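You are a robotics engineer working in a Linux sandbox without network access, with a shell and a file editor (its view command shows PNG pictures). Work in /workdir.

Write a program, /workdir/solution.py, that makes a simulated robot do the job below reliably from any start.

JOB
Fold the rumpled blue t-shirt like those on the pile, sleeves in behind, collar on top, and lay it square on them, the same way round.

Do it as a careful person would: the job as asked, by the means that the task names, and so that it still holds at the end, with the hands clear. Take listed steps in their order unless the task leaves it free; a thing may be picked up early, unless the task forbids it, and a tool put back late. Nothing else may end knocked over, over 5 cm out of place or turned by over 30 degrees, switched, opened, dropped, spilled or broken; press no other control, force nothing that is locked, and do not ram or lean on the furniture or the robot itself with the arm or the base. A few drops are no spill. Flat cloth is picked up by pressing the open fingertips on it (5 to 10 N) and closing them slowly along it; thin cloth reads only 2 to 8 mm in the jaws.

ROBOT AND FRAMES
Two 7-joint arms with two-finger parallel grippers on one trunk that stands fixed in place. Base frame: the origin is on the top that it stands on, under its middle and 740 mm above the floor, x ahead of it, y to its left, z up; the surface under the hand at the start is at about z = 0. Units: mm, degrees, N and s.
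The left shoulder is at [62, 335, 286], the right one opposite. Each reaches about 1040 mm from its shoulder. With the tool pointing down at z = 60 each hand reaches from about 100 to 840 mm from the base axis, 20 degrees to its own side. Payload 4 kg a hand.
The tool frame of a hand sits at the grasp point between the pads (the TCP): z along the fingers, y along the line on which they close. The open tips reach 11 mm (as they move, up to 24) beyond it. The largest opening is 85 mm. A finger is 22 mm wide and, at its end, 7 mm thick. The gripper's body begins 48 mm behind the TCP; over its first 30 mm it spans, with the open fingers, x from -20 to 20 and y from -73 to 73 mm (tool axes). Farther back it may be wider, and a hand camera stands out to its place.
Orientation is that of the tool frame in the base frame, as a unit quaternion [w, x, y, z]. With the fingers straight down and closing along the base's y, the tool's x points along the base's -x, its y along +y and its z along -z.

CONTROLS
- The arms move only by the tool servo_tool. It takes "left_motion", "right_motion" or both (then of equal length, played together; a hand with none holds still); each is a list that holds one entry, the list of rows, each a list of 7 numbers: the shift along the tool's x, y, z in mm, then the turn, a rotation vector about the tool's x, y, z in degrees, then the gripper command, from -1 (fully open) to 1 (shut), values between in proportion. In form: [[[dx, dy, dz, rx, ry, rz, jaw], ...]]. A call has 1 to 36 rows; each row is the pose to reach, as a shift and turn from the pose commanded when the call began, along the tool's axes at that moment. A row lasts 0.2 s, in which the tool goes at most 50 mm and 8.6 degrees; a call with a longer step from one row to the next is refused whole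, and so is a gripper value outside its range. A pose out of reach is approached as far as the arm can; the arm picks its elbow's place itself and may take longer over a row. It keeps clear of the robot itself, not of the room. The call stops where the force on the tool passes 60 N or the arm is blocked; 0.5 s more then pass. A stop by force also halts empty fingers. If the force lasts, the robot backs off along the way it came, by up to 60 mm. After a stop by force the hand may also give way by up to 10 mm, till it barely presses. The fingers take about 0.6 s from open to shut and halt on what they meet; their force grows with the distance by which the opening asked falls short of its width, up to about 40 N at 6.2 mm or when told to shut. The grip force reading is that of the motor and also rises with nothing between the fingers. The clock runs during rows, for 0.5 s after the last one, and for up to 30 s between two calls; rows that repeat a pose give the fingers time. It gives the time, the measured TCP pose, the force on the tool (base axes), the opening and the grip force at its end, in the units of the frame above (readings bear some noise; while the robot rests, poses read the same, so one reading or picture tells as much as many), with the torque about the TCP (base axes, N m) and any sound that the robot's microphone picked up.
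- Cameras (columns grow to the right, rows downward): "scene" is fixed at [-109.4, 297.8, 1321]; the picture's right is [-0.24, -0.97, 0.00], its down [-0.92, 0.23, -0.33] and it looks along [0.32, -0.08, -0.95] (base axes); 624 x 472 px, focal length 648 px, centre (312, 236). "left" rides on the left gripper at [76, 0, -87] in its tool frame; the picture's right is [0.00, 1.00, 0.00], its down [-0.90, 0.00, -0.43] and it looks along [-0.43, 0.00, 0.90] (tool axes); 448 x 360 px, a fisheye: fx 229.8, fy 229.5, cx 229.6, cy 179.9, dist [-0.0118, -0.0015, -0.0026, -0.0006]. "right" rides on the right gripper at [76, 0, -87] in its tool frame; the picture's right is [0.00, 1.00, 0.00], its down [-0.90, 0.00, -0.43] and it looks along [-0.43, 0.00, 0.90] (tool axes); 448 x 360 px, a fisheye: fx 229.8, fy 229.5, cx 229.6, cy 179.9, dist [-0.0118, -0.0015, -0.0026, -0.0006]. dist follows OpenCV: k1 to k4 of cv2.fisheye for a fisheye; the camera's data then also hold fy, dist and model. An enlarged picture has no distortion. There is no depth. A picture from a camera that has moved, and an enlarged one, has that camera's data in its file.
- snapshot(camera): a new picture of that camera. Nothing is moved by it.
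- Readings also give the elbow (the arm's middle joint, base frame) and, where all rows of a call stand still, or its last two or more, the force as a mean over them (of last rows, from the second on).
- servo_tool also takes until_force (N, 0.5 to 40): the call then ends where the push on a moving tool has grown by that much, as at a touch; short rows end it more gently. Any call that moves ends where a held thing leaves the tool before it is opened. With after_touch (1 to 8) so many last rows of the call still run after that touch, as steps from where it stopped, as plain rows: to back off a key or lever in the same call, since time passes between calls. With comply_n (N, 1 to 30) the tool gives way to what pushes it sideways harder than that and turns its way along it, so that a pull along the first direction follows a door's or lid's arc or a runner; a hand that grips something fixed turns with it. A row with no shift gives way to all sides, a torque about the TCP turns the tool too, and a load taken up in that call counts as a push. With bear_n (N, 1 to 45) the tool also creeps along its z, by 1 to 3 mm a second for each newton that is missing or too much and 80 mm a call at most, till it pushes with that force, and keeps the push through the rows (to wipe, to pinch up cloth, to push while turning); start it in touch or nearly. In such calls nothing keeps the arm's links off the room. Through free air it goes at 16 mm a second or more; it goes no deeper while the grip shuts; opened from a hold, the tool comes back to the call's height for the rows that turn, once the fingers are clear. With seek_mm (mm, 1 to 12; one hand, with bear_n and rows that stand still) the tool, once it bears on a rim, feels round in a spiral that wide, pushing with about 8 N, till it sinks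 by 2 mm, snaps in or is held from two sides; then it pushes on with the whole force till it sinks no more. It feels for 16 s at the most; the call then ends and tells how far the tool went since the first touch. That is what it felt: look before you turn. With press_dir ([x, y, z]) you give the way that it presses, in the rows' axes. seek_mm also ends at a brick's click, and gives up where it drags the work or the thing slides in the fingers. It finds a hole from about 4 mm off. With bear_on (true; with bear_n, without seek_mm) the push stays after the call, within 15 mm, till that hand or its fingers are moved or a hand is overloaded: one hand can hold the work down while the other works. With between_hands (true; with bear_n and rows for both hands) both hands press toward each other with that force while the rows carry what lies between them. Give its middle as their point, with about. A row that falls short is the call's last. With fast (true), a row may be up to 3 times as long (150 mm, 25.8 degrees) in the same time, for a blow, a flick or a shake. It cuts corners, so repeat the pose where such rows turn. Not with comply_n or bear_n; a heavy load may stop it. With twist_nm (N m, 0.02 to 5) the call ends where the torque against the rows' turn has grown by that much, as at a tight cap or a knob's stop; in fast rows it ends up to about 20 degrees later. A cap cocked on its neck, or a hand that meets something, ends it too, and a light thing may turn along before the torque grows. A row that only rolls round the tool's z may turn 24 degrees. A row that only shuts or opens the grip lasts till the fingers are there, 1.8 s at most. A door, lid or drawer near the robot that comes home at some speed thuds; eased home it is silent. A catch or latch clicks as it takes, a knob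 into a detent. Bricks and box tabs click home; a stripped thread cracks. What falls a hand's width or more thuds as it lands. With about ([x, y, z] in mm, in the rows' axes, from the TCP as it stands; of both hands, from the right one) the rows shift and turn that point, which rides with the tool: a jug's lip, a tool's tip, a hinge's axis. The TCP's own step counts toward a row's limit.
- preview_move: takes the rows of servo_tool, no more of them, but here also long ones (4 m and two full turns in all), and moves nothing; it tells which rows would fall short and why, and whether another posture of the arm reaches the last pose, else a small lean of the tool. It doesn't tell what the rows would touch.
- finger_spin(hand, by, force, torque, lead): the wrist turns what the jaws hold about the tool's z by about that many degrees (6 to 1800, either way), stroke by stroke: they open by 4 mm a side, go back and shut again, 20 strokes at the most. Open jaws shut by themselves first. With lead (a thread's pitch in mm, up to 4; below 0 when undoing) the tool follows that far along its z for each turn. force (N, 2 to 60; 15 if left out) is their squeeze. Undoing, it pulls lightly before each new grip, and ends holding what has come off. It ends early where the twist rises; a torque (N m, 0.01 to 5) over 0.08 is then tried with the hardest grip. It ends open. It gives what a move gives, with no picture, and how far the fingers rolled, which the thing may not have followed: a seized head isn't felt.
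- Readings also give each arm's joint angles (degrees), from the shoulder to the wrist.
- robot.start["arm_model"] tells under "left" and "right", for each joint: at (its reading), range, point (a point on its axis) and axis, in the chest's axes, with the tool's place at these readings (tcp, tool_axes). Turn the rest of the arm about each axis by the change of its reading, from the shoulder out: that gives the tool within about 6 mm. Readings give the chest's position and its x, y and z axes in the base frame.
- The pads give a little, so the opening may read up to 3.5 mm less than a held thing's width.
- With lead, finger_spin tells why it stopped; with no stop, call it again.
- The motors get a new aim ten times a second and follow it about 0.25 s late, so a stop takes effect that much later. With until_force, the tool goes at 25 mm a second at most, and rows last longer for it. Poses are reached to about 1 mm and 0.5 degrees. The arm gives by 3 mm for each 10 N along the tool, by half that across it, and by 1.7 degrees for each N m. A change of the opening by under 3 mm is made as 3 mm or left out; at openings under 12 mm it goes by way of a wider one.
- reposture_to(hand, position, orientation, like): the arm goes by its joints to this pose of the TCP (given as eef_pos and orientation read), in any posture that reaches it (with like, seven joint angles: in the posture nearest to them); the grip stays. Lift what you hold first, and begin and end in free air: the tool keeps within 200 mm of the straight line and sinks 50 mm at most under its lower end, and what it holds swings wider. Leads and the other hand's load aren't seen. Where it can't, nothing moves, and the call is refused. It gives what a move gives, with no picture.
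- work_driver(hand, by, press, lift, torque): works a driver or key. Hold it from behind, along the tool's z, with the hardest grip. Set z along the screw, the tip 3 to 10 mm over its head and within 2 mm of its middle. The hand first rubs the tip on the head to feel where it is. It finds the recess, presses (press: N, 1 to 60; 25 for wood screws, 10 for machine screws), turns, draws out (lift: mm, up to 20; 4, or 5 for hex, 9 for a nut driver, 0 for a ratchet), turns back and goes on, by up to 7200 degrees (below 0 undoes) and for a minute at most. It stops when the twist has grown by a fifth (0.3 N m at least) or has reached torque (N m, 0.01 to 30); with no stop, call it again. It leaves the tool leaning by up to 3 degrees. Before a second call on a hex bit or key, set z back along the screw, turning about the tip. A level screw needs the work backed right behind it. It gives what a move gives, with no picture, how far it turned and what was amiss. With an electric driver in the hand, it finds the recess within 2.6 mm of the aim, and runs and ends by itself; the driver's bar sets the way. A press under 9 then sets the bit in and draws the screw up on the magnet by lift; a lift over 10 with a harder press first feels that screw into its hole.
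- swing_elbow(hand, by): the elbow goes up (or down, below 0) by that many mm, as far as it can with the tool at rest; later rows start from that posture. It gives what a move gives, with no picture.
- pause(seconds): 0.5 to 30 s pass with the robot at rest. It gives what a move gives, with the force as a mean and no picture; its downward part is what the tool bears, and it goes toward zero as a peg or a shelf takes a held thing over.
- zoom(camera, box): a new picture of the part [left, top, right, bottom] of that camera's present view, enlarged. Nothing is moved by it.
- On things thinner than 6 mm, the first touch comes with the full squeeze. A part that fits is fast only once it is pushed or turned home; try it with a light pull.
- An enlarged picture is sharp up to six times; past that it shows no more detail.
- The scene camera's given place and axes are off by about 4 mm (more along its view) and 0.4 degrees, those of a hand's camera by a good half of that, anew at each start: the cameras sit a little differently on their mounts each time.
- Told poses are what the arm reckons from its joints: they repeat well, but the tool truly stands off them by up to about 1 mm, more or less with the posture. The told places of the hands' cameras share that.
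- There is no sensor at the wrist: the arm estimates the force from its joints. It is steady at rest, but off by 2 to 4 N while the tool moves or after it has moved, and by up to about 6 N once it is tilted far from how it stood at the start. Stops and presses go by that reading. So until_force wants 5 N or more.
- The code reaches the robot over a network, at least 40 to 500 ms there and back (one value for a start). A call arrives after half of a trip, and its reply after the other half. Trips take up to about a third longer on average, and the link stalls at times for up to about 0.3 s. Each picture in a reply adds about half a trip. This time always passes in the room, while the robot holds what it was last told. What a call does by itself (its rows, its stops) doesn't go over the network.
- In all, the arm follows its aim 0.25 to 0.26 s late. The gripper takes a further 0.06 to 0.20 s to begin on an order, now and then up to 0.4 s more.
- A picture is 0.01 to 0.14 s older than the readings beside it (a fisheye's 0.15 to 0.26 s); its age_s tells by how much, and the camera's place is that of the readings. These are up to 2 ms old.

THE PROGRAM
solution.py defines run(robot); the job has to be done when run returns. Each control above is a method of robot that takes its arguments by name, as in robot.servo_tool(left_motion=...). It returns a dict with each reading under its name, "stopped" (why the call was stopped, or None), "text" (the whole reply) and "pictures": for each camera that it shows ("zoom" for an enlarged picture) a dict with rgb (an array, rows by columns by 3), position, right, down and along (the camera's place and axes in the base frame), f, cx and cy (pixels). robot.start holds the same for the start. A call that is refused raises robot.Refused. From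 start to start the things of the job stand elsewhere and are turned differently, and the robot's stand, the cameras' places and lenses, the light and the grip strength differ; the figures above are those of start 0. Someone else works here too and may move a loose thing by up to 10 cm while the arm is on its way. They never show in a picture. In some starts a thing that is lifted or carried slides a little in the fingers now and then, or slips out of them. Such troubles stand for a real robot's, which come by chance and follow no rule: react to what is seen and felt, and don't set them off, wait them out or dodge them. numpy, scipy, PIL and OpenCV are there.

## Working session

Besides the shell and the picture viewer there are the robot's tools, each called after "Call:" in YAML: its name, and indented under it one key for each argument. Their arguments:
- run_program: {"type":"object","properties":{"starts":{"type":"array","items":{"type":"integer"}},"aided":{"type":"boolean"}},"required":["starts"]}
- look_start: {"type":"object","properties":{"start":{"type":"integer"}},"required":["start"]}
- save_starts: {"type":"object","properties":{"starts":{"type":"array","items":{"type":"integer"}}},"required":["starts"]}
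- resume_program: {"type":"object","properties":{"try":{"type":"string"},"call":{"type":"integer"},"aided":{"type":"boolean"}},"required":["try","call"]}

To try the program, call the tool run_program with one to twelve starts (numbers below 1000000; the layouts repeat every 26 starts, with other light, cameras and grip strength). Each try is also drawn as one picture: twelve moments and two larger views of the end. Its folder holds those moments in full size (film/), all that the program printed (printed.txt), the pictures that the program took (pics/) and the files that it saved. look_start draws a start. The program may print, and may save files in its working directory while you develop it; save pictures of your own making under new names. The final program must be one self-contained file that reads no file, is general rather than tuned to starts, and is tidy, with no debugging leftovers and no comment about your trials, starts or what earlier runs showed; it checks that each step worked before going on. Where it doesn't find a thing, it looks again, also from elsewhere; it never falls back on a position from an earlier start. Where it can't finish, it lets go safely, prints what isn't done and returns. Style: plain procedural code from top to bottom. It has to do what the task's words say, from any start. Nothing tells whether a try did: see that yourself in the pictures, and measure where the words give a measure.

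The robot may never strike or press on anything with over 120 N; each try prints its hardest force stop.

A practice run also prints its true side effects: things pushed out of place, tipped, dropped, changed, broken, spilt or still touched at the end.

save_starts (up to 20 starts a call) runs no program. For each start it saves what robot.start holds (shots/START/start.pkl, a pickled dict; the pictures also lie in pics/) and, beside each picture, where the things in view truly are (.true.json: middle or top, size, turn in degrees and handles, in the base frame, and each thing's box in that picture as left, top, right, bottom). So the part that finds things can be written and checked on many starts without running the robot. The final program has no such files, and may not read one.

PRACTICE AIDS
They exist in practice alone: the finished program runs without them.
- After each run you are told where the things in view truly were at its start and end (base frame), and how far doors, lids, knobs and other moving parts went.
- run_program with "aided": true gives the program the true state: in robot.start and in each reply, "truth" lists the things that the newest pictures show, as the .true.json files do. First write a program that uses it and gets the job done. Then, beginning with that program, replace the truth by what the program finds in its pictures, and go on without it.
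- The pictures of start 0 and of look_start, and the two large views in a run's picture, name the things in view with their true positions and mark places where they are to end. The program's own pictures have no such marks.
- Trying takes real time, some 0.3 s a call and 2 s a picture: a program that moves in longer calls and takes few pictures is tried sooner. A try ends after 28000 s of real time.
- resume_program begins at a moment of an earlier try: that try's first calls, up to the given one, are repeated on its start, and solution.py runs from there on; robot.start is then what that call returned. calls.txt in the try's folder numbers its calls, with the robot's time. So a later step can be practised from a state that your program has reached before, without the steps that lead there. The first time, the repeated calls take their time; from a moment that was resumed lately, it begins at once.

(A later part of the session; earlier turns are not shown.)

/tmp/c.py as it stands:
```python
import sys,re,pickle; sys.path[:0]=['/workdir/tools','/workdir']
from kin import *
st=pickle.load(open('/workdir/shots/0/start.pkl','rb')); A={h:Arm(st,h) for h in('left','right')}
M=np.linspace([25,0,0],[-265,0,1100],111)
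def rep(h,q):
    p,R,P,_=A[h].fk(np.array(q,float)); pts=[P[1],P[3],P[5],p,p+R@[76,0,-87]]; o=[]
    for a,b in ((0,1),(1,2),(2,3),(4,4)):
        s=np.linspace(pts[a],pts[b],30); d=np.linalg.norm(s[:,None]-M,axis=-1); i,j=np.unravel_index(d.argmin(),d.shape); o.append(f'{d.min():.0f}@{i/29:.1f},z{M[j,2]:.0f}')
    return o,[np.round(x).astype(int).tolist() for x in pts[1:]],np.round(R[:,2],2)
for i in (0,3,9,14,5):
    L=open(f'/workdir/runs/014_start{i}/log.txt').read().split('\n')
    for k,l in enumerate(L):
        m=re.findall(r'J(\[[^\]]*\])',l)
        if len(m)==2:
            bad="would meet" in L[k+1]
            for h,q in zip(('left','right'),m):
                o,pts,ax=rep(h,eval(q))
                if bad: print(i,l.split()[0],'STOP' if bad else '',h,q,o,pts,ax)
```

```bash
cd /workdir; for i in 0 3 9 14 21 24 5 23; do echo "#### $i"; grep -v "^  [0-9]" runs/015_start$i/log.txt | grep -v "^{'do\|^table\|^pile\|^====" | cut -c1-220 | sed "s/'left'/l/g; s/'right'/r/g"; done; sed -i 's/014_start/015_start/; s/(0,3,9,14,5)/(0,3,9,14,21,24,5,23)/' /tmp/c.py; python3 /tmp/c.py
```

```text
#### 0
weighed left {(1, l): 7, (1, r): 171, (-1, l): 31, (-1, r): 145} {1: 9, -1: 145} {1: 43, -1: 76}
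side fold [510,252]@45.0 1 left cost 2 [[335,287],[163,116]] to [-110,-358]@-51.0 [[-56,-187],[-209,2]]
   OFF right [-5,-1,-1] 0.4 []
side fold [300,240]@132.5 1 left cost 58 [[257,66],[421,-113]] to [-110,-358]@-51.0 [[-56,-187],[-209,2]]
   steered 11 ['[3,-3]', '[4,-5]']
   steered 5 ['[-33,-7]', '[-7,-7]']
#### 3
weighed left {(1, l): 7, (1, r): 185, (-1, l): 27, (-1, r): 206} {1: 310, -1: 218} {1: 492, -1: 276}
side fold [480,298]@46.0 1 left cost 23 [[304,330],[135,155]] to [-94,-303]@-53.1 [[-34,-135],[-180,60]]
side fold [184,240]@168.0 1 left cost 64 [[250,74],[488,23]] to [-94,-303]@-53.1 [[-34,-135],[-180,60]]
   steered 9 ['[3,-2]', '[-3,4]']
#### 9
weighed left {(1, l): 10, (1, r): 224, (-1, l): 32, (-1, r): 211} {1: 303, -1: 214} {1: 489, -1: 274}
side fold [480,298]@46.0 1 left cost 21 [[304,330],[135,155]] to [-127,-335]@-39.4 [[-109,-158],[-297,-3]]
   OFF left [-73,-79,482] 37.8 ["left hand out of reach, approached as far as the arm can: row 1 (row 1: the arm would meet the robot's body; short by 4.0 mm and 2.0 degrees)"]
   OFF right [-63,-93,483] 27.9 ["left hand out of reach, approached as far as the arm can: row 1 (row 1: the arm would meet the robot's body; short by 4.0 mm and 2.0 degrees)"]
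STOP the left arm fell short
   steered 9 ['[-12,-12]', '[1,16]']
   OFF left [-5,3,1] 0.2 []
side fold [184,240]@168.0 1 left cost 62 [[250,74],[488,23]] to [-127,-335]@-39.4 [[-109,-158],[-297,-3]]
   steered 9 ['[3,-2]', '[-3,4]']
   OFF left [-3,1,-4] 0.5 []
   OFF left [2,-2,-3] 0.4 []
#### 14
weighed left {(1, l): 4, (1, r): 123, (-1, l): 25, (-1, r): 127} {1: 226, -1: 160} {1: 361, -1: 200}
side fold [480,290]@47.5 1 left cost 9 [[303,318],[139,139]] to [-62,-281]@-35.9 [[-55,-102],[-252,40]]
   OFF left [0,3,5] 0.4 []
   OFF right [1,3,3] 0.1 []
side fold [250,260]@139.0 1 left cost 42 [[227,83],[410,-77]] to [-62,-281]@-35.9 [[-55,-102],[-252,40]]
   steered 13 ['[3,-3]', '[6,-5]']
   OFF right [1,3,3] 0.5 []
#### 21
weighed left {(1, l): 20, (1, r): 63, (-1, l): 32, (-1, r): 328} {1: 134, -1: 145} {1: 149, -1: 72}
side fold [474,-132]@13.0 1 left cost 47 [[344,-9],[107,-64]] to [-334,46]@-141.4 [[-164,-8],[26,143]]
   OFF left [2,-2,3] 0.3 []
   OFF right [1,-1,-4] 0.3 []
side fold [280,6]@126.5 1 left cost 9 [[219,-162],[364,-358]] to [-334,46]@-141.4 [[-164,-8],[26,143]]
   steered 13 ['[1,-15]', '[0,18]']
   OFF left [1,-2,4] 0.4 []
   OFF left [4,-1,-5] 0.4 []
#### 24
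weighed left {(1, l): 18, (1, r): 39, (-1, l): 29, (-1, r): 80} {1: 199, -1: 147} {1: 181, -1: 73}
side fold [474,-132]@13.0 1 left cost 73 [[344,-9],[107,-64]] to [-287,25]@-118.9 [[-108,40],[9,253]]
   steered 8 ['[-4,5]', '[-30,6]']
   steered 6 ['[-12,4]', '[-30,6]']
side fold [290,2]@123.0 1 left cost 12 [[219,-162],[351,-366]] to [-287,25]@-118.9 [[-108,40],[9,253]]
   steered 5 ['[-4,-15]', '[-26,13]']
#### 5
weighed left {(1, l): 18, (1, r): 48, (-1, l): 426, (-1, r): 536} {1: 0, -1: 264} {1: 319, -1: 291}
length fold [52,-324]@-153.5 [[463,-367],[265,30]] [[0,222],[0,-222]] to [154,250]@172.5 cost 264
side fold [154,250]@172.5 1 left cost 27 [[233,89],[474,58]] to [340,-619]@0.0 [[241,-470],[-2,-470]]
   OFF right [-4,-1,-2] 0.2 []
#### 23
weighed left {(1, l): 17, (1, r): 37, (-1, l): 303, (-1, r): 267} {1: 0, -1: 269} {1: 325, -1: 303}
length fold [52,-324]@-153.5 [[463,-367],[265,30]] [[0,222],[0,-222]] to [154,250]@172.5 cost 270
side fold [154,250]@172.5 1 left cost 29 [[233,89],[474,58]] to [281,-607]@-8.0 [[204,-446],[-37,-412]]
   steered 8 ['[-17,-5]', '[-3,4]']
   OFF left [-32,-199,177] 50.5 ['left hand out of reach, approached as far as the arm can: row 16 (row 16: the arm would meet the other arm; short by 23.0 mm and 6.0 degrees)']
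   OFF right [-23,-189,178] 19.0 ['left hand out of reach, approached as far as the arm can: row 16 (row 16: the arm would meet the other arm; short by 23.0 mm and 6.0 degrees)']
STOP the left arm fell short
   OFF left [0,-1,6] 0.3 []
9 24 STOP left [75,20,-56,64,22,54,-86] ['316@0.8,z530', '107@1.0,z740', '104@0.1,z720', '243@0.0,z620'] [[104, 198, 683], [-77, -48, 760], [-195, -253, 562], [-101, -240, 628]] [-0.38 -0.67 -0.64]
9 24 STOP right [17,-27,-80,52,-50,104,14] ['352@0.0,z260', '186@1.0,z860', '186@0.0,z850', '245@0.0,z740'] [[-125, -398, 658], [-250, -179, 847], [-377, -115, 572], [-391, -88, 684]] [-0.41  0.21 -0.89]
23 27 STOP left [77,74,-36,26,61,17,76] ['203@0.7,z320', '239@0.0,z350', '429@0.0,z330', '598@0.0,z250'] [[157, -62, 405], [141, -375, 380], [171, -663, 271], [89, -583, 284]] [ 0.1  -0.93 -0.35]
23 27 STOP right [-53,8,68,111,-8,66,-64] ['349@0.0,z260', '457@0.0,z640', '629@0.7,z360', '622@0.0,z370'] [[91, -387, 702], [-65, -628, 574], [-65, -629, 264], [-140, -618, 352]] [-0. -0. -1.]
```

```bash
cd /workdir; ls; ls src tools exp; wc -l src/*; cat mk.sh
```

```text
__pycache__
exp
mk.sh
pics
runs
shots
solution.py
src
src_009
src_011
start0
tools
view
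exp:
e1.py
e12.py
e13.py
e2.py
e3.py
lib.py
sol_011.py

src:
1_head.py
2_move.py
3_see.py
4_plan.py
5_job.py
6_dev.py

tools:
cloth.py
ed.py
fake.py
feas.py
fin.py
geo.py
kin.py
lanes.py
lay.py
layouts.json
layouts.py
lg.sh
looks.py
mock.py
mont.py
piles.json
plans.py
prints.json
prints.py
prints2.py
real.py
seq.py
surv.py
tails.py
yk.py
yk2.py
  110 src/1_head.py
  337 src/2_move.py
  261 src/3_see.py
  153 src/4_plan.py
  562 src/5_job.py
    6 src/6_dev.py
 1429 total
#!/bin/sh
cd /workdir; cat src/[1-6]_*.py > solution.py; python3 -m py_compile solution.py
```

```bash
cd /workdir; cat src/1_head.py src/2_move.py
```

```text
"""Fold a rumpled t-shirt like those on the pile and lay it square on them.

The shirt is shaken out by taking its lowest point from hand to hand, and laid
down so that its shoulders show. Hung from the shoulders, it is laid down
doubled to the length of the pile. Hung from one side fold, it is laid on the
pile so that both sides and sleeves end behind. A look after each step decides
the next one.

Places on the table are complex numbers x + iy, in mm. A frame is a pair
(origin, unit direction). A shirt's frame has its origin between the two neck
points, and its direction points out of the collar.
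"""
from itertools import product

import cv2
import numpy as np
from scipy import ndimage, stats
from scipy.spatial.transform import Rotation
import time, traceback  #dev

HANDS = ("left", "right")
OTHER = {"left": "right", "right": "left"}
OUTWARD = {"left": 1, "right": -1}

# Robot: links, fingertips past the TCP, and the camera mast that leans back between the arms.
SHOULDER_Z, UPPER_ARM, FOREARM, HAND, TIPS = 286, 421, 314, 334, 24
POST = -50 + 0j
MAST = np.r_[np.linspace([25, 0, 0], [-265, 0, 1100], 23), np.linspace([45, 0, 110], [-110, 0, 110], 4),
             np.linspace([-52, 0, 852], [-160, 0, 852], 3)]
LOOK_Z = 400
OPEN, NARROW, SHUT = 85, 50, 0

# The neighbouring bench: its height over the table, and the distance that hands keep from it.
BENCH_Z, BENCH_GAP = 160, 65

# Garment: its pattern, and its size when folded.
SHIRT_LENGTH, SHIRT_HALF, SLEEVE_HALF = 660, 245, 349
NECK_HALF, NECK_DIP, SEAM_HALF, SEAM_DOWN, SLEEVE_DOWN = 73, 25, 204, 62, 189
PRINT_DOWN, PRINT_WIDTH, PRINT_HEIGHT = 176, 196, 38
FOLD_LENGTH, FOLD_HALF, PILE_Z = 364, 142, 39
HEAP_AREA = 75000

# Laying: how far the hands travel, and how far from the middle they take the cloth.
SPREAD_RUN, FLAT_RUN, WIDE_GRIP = 480, 480, 222

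# Where folds are aimed, from the neck and from the middle; they roll a little as they are laid.
WAIST_LINE, NEAR_LINE, FAR_LINE = 349, 149, 172

# The plan view into which pictures are drawn.
CELL, CORNER, CELLS = 2.5, -650 - 950j, 640
PLAN = CORNER + CELL * (np.arange(CELLS)[:, None] + 1j * np.arange(CELLS))

rig = {}
world = {}
V = {}  #dev


def log(*a):  #dev
    with open("log.txt", "a") as f: print(*a, file=f)  #dev


def ri(a):  #dev
    a = np.asarray(a)  #dev
    if np.iscomplexobj(a): a = np.stack([a.real, a.imag], -1)  #dev
    return str(np.round(a).astype(int).tolist()).replace(" ", "")  #dev


def fr(f):  #dev
    return f"{ri(f[0])}@{bearing(f[1]):.1f}"  #dev


def turn(degrees):
    return np.exp(1j * np.radians(degrees))


def bearing(vector):
    return np.degrees(np.angle(vector))


def near(angle, middle, period=360):
    """The equivalent of an angle that lies nearest to middle."""
    return middle + (angle - middle + period / 2) % period - period / 2


def over(value, limit=0):
    return np.maximum(value - limit, 0)


def place(frame, points):
    return frame[0] + frame[1] * points


def local(frame, points):
    return (points - frame[0]) / frame[1]


def mesh(along, across):
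    return (np.asarray(along)[:, None] + 1j * np.asarray(across)).ravel()


def unit(vector):
    return vector / (abs(vector) + 1e-9)


def inside(box, points):
    """Depth of points in a rectangle, given as (centre frame, half length, half width)."""
    points = local(box[0], points)
    return np.minimum(box[1] - abs(points.real), box[2] - abs(points.imag))


# ------------------------------------------------------------------ moving
# A hand's state is [x, y, z of the shut fingertips, yaw, gap, lean x, lean y].

def aim(point=None, z=np.nan, yaw=np.nan, gap=np.nan, lean=None):
    """A goal for a hand; what is left out stays as it is."""
    point, lean = (complex(np.nan, np.nan) if v is None else v for v in (point, lean))
    return np.array([point.real, point.imag, z, yaw, gap, lean.real, lean.imag])


def leg(goals, step=45, rows=1, paired=False):
    """One stretch of a move: mm a row, least rows, and whether cloth joins the hands."""
    return goals, step, rows, paired


def both(**goal):
    return {hand: aim(**goal) for hand in HANDS}


def spots(states=None):
    return {hand: complex(*state[:2]) for hand, state in (states or rig["state"]).items()}


def spot(hand):
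    return spots()[hand]


def swing(points, goals):
    """How far the line between the hands turns when they go from points to goals."""
    return near(bearing(goals["left"] - goals["right"]), 90) - near(bearing(points["left"] - points["right"]), 90)


def heading(hand, point):
    """Bearing from the arm's base, with the seam of the angle toward the post."""
    return near(bearing(point - rig["base"][hand]), 80 * OUTWARD[hand])


def least_tilt(radius, z):
    """The smallest outward tilt of the tool with which the arm gets there in comfort."""
    tilt = np.radians(np.arange(-35, 95, 0.5))
    out = radius[:, None] - HAND * np.sin(tilt)
    up = z[:, None] + HAND * np.cos(tilt) - SHOULDER_Z
    span = np.hypot(out, up)
    elbow = np.arccos(np.clip((span ** 2 - UPPER_ARM ** 2 - FOREARM ** 2) / (2 * UPPER_ARM * FOREARM), -1, 1))
    shoulder = np.arctan2(out, up) - np.arctan2(FOREARM * np.sin(elbow), UPPER_ARM + FOREARM * np.cos(elbow))
    wrist = np.degrees(np.pi - tilt - shoulder - elbow)
    cost = over(span, 715) + over(270, span) + 5 * over(wrist, 104) + 1e-3 * abs(tilt)
    return np.degrees(tilt[np.argmin(cost, axis=1)])


def poses(hand, states):
    """TCP positions and orientations for rows of states."""
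    out = states[:, 0] + 1j * states[:, 1] - rig["base"][hand]
    lean = least_tilt(abs(out), states[:, 2]) * out / abs(out) + states[:, 5] + 1j * states[:, 6]
    level = np.zeros(len(states))
    rotation = (Rotation.from_rotvec(np.c_[lean.imag, -lean.real, level], degrees=True)
                * Rotation.from_rotvec(np.c_[level, level, states[:, 3]], degrees=True)
                * Rotation.from_rotvec([np.pi, 0, 0]))
    return states[:, :3] - rotation.apply([0, 0, TIPS]), rotation


def measured(hand):
    w, x, y, z = rig["reading"][hand + "_orientation"]
    return np.array(rig["reading"][hand + "_eef_pos"], float), Rotation.from_quat([x, y, z, w])


def resync(hand):
    """Take the hand's state from its reading."""
    position, rotation = rig["sent"][hand] = measured(hand)
    state = rig["state"][hand]
    state[:3] = position + rotation.apply([0, 0, TIPS])
    x, y, z = rotation.apply([0, 0, 1])
    lean = np.degrees(np.arccos(np.clip(-z, -1, 1))) * turn(bearing(complex(x, y)))
    upright = Rotation.from_rotvec([-lean.imag, lean.real, 0], degrees=True) * rotation
    state[3] = near(bearing(complex(*upright.apply([1, 0, 0])[:2])), state[3])
    out = spot(hand) - rig["base"][hand]
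    lean -= least_tilt(np.array([abs(out)]), state[2:3])[0] * out / abs(out)
    state[5:] = lean.real, lean.imag


def keep(reply):
    rig["reading"] = {**rig["reading"], **reply}
    r = rig["reading"]; rig["n"] = rig.get("n", 0) + 1  #dev
    log(" ", rig["n"], "t", r["t"], "real %.0f" % (time.time() - rig["t0"]), r.get("stopped") or "", *[f"{h[0]}{ri(r[h + '_eef_pos'])} f{ri(r[h + '_contact_force'])} o{r[h + '_opening']} J{ri(r[h + '_joint angles'])}" for h in HANDS])  #dev
    return reply


def between(start, end, paired):
    """States on the way, about 10 mm apart: round each arm's base, or round the middle of a pair."""
    shares = np.linspace(0, 1, 6 + int(max(np.linalg.norm(end[hand][:3] - start[hand][:3]) for hand in start) / 10))
    states = {hand: start[hand] + shares[:, None] * (end[hand] - start[hand]) for hand in start}
    for hand in start:
        if paired:
            centre_a, centre_b = sum(spots(start).values()) / 2, sum(spots(end).values()) / 2
            middle = 90 * OUTWARD[hand]
        else:
            centre_a = centre_b = rig["base"][hand]
            middle = 80 * OUTWARD[hand]
        a, b = spots(start)[hand] - centre_a, spots(end)[hand] - centre_b
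        by = near(bearing(b), middle) - near(bearing(a), middle)
        point = centre_a + shares * (centre_b - centre_a) + a * (1 + shares * (abs(b / a) - 1)) * turn(shares * by)
        states[hand][:, 0], states[hand][:, 1] = point.real, point.imag
    return states


def squeeze(points, others, distance):
    """For rows of points: the cost of coming within a distance of other points."""
    gaps = np.linalg.norm(points[:, :, None] - others, axis=-1).min(axis=(1, 2))
    return over(distance, gaps) ** 2 / 15


def posture(hand, states):
    """Points along an arm for rows of states, and the cost of each for the joints and for what stands fixed."""
    positions, rotations = poses(hand, states)
    base, axis = rig["base"][hand], rotations.apply([0, 0, 1])
    wrist = positions - (HAND - TIPS) * axis
    out = wrist[:, 0] + 1j * wrist[:, 1] - base
    aside = out / unit(states[:, 0] + 1j * states[:, 1] - base)
    line = np.copysign(abs(out), aside.real) + 1j * (wrist[:, 2] - SHOULDER_Z)
    span = abs(line)
    upper = UPPER_ARM * unit(line) * np.exp(1j * np.arccos(np.clip((span ** 2 + UPPER_ARM ** 2 - FOREARM ** 2) / (2 * span * UPPER_ARM), -1, 1)))
    elbow = base + upper.real * unit(out) * np.sign(aside.real)
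    elbow = np.c_[elbow.real, elbow.imag, SHOULDER_Z + upper.imag]
    fore = (wrist - elbow) / np.linalg.norm(wrist - elbow, axis=1, keepdims=True)
    points = np.stack([*np.linspace([[base.real, base.imag, SHOULDER_Z]], elbow, 5)[2:], *np.linspace(elbow, wrist, 5)[1:],
                       *np.linspace(wrist, positions - 85 * axis, 4)[1:]], axis=1)
    bend = np.degrees(np.arccos(np.clip((fore * axis).sum(1), -1, 1)))
    roll = rotations.inv().apply(fore) @ [1, 1j, 0]
    cost = 3 * (over(span, 724) + over(265, span)) + 6 * over(bend, 107) + 6 * abs(roll) * over(abs(bearing(roll)), 155)
    cost += over(130, abs(out)) * abs(unit(aside).imag) + 3 * over(100, points[:, -1, 2])
    points = np.concatenate([points, (positions + rotations.apply([55, 0, -87]))[:, None]], axis=1)
    columns = np.concatenate([np.linspace([b.real, b.imag, 0], [b.real, b.imag, SHOULDER_Z], 6) for b in rig["base"].values()])
    by_bench = np.minimum(inside(world["bench"], points @ [1, 1j, 0]), BENCH_Z - points[..., 2]).max(1)
    return points, cost + squeeze(points, MAST, 100) + squeeze(points, columns, 120) + over(by_bench, -65) ** 2 / 5


def steer(states):
    """Lean and turn a pair of hands, step by step, so that the arms keep clear. Tells the worst cost on the way."""
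    (left, left_cost), (right, right_cost) = (posture(hand, states[hand]) for hand in HANDS)
    if (left_cost + right_cost + squeeze(left, right[:, None], 130)).max() < 2 and all(abs(way[0, 5:]).max() < 3 for way in states.values()):
        return 0
    nudges = np.zeros((75, 7))
    nudges[:, [3, 5, 6]] = np.stack(np.meshgrid([0, -5, 5], [0, -2, 2, -4, 4], [0, -2, 2, -4, 4]), -1).reshape(-1, 3)
    arms, changes, worst = {"left": left[0], "right": right[0]}, {hand: np.zeros_like(states[hand]) for hand in HANDS}, 0
    for i in range(1, len(left)):
        for hand in HANDS:
            change = changes[hand][i - 1] + nudges
            options = states[hand][i] + change
            points, cost = posture(hand, options)
            cost += squeeze(points, arms[OTHER[hand]], 130)
            best = np.argmin(cost + 0.3 * np.hypot(options[:, 5], options[:, 6]) + 0.5 * abs(change[:, 3]))
            changes[hand][i], arms[hand], worst = change[best], points[best], max(worst, cost[best])
    for hand in HANDS:
        states[hand][1:] += ndimage.gaussian_filter1d(changes[hand], 1.5, axis=0, mode="nearest")[1:]
    return worst


def rows_of(now, legs):
    """The state of each hand in every row of legs that begin at now, and the worst cost of steering."""
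    fast = max(one[1] for one in legs) > 48
    paths, worst = {hand: [] for hand in now}, 0
    for goals, step, rows, paired in legs:
        end = {hand: np.where(np.isnan(goals.get(hand, aim())), now[hand], goals.get(hand, aim())) for hand in now}
        for hand in HANDS * paired:
            end[hand][3] += swing(spots(now), spots(end)) * np.isnan(goals[hand][3])
        states = between(now, end, paired)
        worst = max(worst, steer(states) if paired else 0)
        need = 0
        for hand, way in states.items():
            positions, rotations = poses(hand, way)
            shift = np.maximum(np.linalg.norm(np.diff(way[:, :3], axis=0), axis=1) / step,
                               np.linalg.norm(np.diff(positions, axis=0), axis=1) / (130 if fast else 46))
            twist = np.degrees((rotations[:-1].inv() * rotations[1:]).magnitude()) / (14 if fast else 7)
            need = np.maximum(np.maximum(need, (rows - 1e-6) / len(shift)), np.maximum(shift, twist))
        total = np.r_[0, np.cumsum(need)]
        at_rows = np.linspace(0, total[-1], int(np.ceil(total[-1])) + 1)[1:]
        for hand, way in states.items():
            paths[hand].extend(np.transpose([np.interp(at_rows, total, column) for column in way.T]))
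        now = {hand: way[-1] for hand, way in states.items()}
    return {hand: np.array(path) for hand, path in paths.items()}, worst


def send(paths, options):
    """Play up to 36 states a hand. Tells why the call stopped, if it did."""
    motions, ends = {}, {}
    for hand, states in paths.items():
        positions, rotations = poses(hand, states)
        position, rotation = rig["sent"][hand]
        rows = np.c_[rotation.inv().apply(positions - position),
                     (rotation.inv() * rotations).as_rotvec(degrees=True),
                     np.clip(1 - 2 * states[:, 4] / OPEN, -1, 1)]
        motions[hand + "_motion"] = [rows.tolist()]
        ends[hand] = positions[-1], rotations[-1]
    try:
        stopped = keep(rig["robot"].servo_tool(**motions, **options))["stopped"]
    except rig["robot"].Refused as refusal:
        log("REFUSED", refusal)  #dev
        keep(rig["robot"].pause(seconds=0.5))
        stopped = str(refusal)
    for hand, (position, rotation) in ends.items():
        rig["state"][hand], rig["sent"][hand] = paths[hand][-1].copy(), (position, rotation)
        true_position, true_rotation = measured(hand)
        miss = np.linalg.norm(true_position - position)
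        if stopped or "bear_n" in options or miss > 4 or (true_rotation.inv() * rotation).magnitude() > 0.025:
            if "bear_n" not in options: log("   OFF", hand, ri(true_position - position), round(np.degrees((true_rotation.inv() * rotation).magnitude()), 1), [l[:200] for l in rig["reading"]["text"].split("\n") if "row" in l])  #dev
            resync(hand)
        if stopped:
            opening = rig["reading"][hand + "_opening"]
            rig["state"][hand][4] = SHUT if opening < 18 else opening
        if miss > 60 and not stopped and "bear_n" not in options:
            stopped = "the %s arm fell short" % hand
    return stopped


def move(*legs, **options):
    """Play legs one after another. A stop raises RuntimeError, unless a touch was asked for."""
    paths, worst = rows_of({hand: rig["state"][hand] for hand in HANDS if any(hand in one[0] for one in legs)}, legs)
    if worst > 5: log("   steered %.0f" % worst, [ri(p[np.argmax(np.hypot(*p[:, 5:].T)), 5:]) for p in paths.values()])  #dev
    if max(one[1] for one in legs) > 48:
        options["fast"] = True
    for first in range(0, max(map(len, paths.values())), 36):
        stopped = send({hand: path[first:first + 36] for hand, path in paths.items()}, options)
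        if stopped and "until_force" in options:
            return
        if stopped:
            raise RuntimeError(stopped)


def rest(hand, radius=340):
    """The goal at which an empty hand is out of the way."""
    return aim(rig["base"][hand] + radius * turn(30 * OUTWARD[hand]), LOOK_Z, 30 * OUTWARD[hand], OPEN, 0j)


def unwind(allowed):
    """Bring each arm whose elbow has swivelled more than allowed to rest by its joints, so that it has room to turn again."""
    for attempt, hand in product(range(3), HANDS):
        if abs(rig["reading"][hand + "_joint angles"][2]) < max(allowed, 30 * attempt):
            continue
        if rig["state"][hand][2] < 300:
            move(leg({hand: aim(z=LOOK_Z)}, 60))
        state = rest(hand, 400 + 50 * attempt)
        positions, rotations = poses(hand, state[None])
        x, y, z, w = rotations[0].as_quat().tolist()
        try:
            keep(rig["robot"].reposture_to(hand=hand, position=positions[0].tolist(), orientation=[w, x, y, z],
                                           like=[-OUTWARD[hand] * float(state[3]), 15, 0, 72, 0, 95, 0]))
        except rig["robot"].Refused as refusal:
            log("REFUSED", refusal)  #dev
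            continue
        rig["state"][hand] = state
        resync(hand)


def holds(hand):
    return rig["state"][hand][4] == SHUT and rig["reading"][hand + "_opening"] > 0.5


def check_hold(*hands):
    for hand in hands:
        if not holds(hand):
            raise RuntimeError("the %s hand has lost the shirt" % hand)


def wrist_turn(hand, point, closing, spin):
    """The yaw, from the arm's heading, at which a hand closes along a line and has room for a spin."""
    return near(bearing(1j * closing) - heading(hand, point), -np.clip(spin / 2, -75, 75), 180)


def spin_to(points, goals):
    """How far each wrist turns when a pair of hands goes from points to goals."""
    return {hand: swing(points, goals) - bearing(goals[hand] - base) + bearing(points[hand] - base) for hand, base in rig["base"].items()}


def pinch(points, closings, floor=0, goals=None, gap=NARROW, shifts=None):
    """Press open fingertips on the cloth at points, and shut them along closings.

    A pair of hands is turned so that it can go on to goals. Near the bench a hand leans away from it.
    """
    above = {}
    for hand, point in points.items():
        yaw = heading(hand, point) + wrist_turn(hand, point, closings[hand], spin_to(points, goals)[hand] if goals else 0)
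        lean = np.clip(0.45 * (inside(world["bench"], point) + 135), 0, 24) * (world["bench"][0][1] / turn(yaw)).real * turn(yaw)
        above[hand] = aim(point, 240, yaw, gap, lean)
    move(leg(above, 100), leg({hand: aim(z=floor + 55) for hand in points}, 70),
         leg({hand: aim(z=floor + 16) for hand in points}, 30), leg({hand: aim(z=floor + 3) for hand in points}, 10))
    shifts = shifts or {}
    try:
        move(leg({hand: aim() for hand in points}, rows=2),
             leg({hand: aim(spot(hand) + 0.6 * shifts.get(hand, 0), gap=20) for hand in points}, rows=3),
             leg({hand: aim(spot(hand) + shifts.get(hand, 0), gap=SHUT) for hand in points}), bear_n=7)
    except RuntimeError:
        move(leg({hand: aim(gap=SHUT) for hand in points}))
    check_hold(*points)


def pair_leg(points, z, step=45):
    """A leg for two hands that cloth joins; they stay above the pile."""
    lowest = {hand: (PILE_Z + 10) * (inside(pile_box(), points[hand]) > -25) for hand in HANDS}
    return leg({hand: aim(points[hand], max(z, lowest[hand])) for hand in HANDS}, step, paired=True)


def spanned(points, span):
    """Two points, moved along their line till they are span apart."""
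    middle = sum(points.values()) / 2
    return {hand: middle + unit(point - middle) * span / 2 for hand, point in points.items()}


def gates(points):
    """The places that a pair of hands passes on its way to points, if those are beside the robot or behind it."""
    middle, span = sum(points.values()) / 2, abs(points["left"] - points["right"])
    if abs(middle.imag) > 420:
        passes = [(440 - 380j, 45)] * int(middle.real < 330)
    else:
        passes = [(190 - 110j, 20), (-170 - 170j, -5)] * int(middle.real < 0)
    lines = [centre + span / 2 * turn(way) * np.array([1, -1]) for centre, way in passes]
    return [dict(zip(HANDS, line if middle.imag < 0 else line.conj()[::-1])) for line in lines]


def come_back():
    """Take the hands back through the gates that they have passed."""
    passed = [gate for gate in rig["gates"][::-1] if sum(gate.values()).real > sum(spots().values()).real - 200]
    if passed:
        z = max(rig["state"]["left"][2], 400)
        move(pair_leg(spots(), z - 100, 60), *[pair_leg(gate, z, 60) for gate in passed])
    rig["gates"] = []


def let_go(hands, gap=36):
    """Open the hands and draw them out of the cloth."""
    move(leg({hand: aim(gap=gap) for hand in hands}, rows=2))
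    draw_out(hands)


def draw_out(hands):
    tips = {hand: rig["state"][hand][:3] - rig["sent"][hand][1].apply([0, 0, 55]) for hand in hands}
    move(leg({hand: aim(complex(*tip[:2]), tip[2]) for hand, tip in tips.items()}, 25),
         leg({hand: aim(z=max(tip[2], 200)) for hand, tip in tips.items()}, 50, paired=len(hands) > 1))
```

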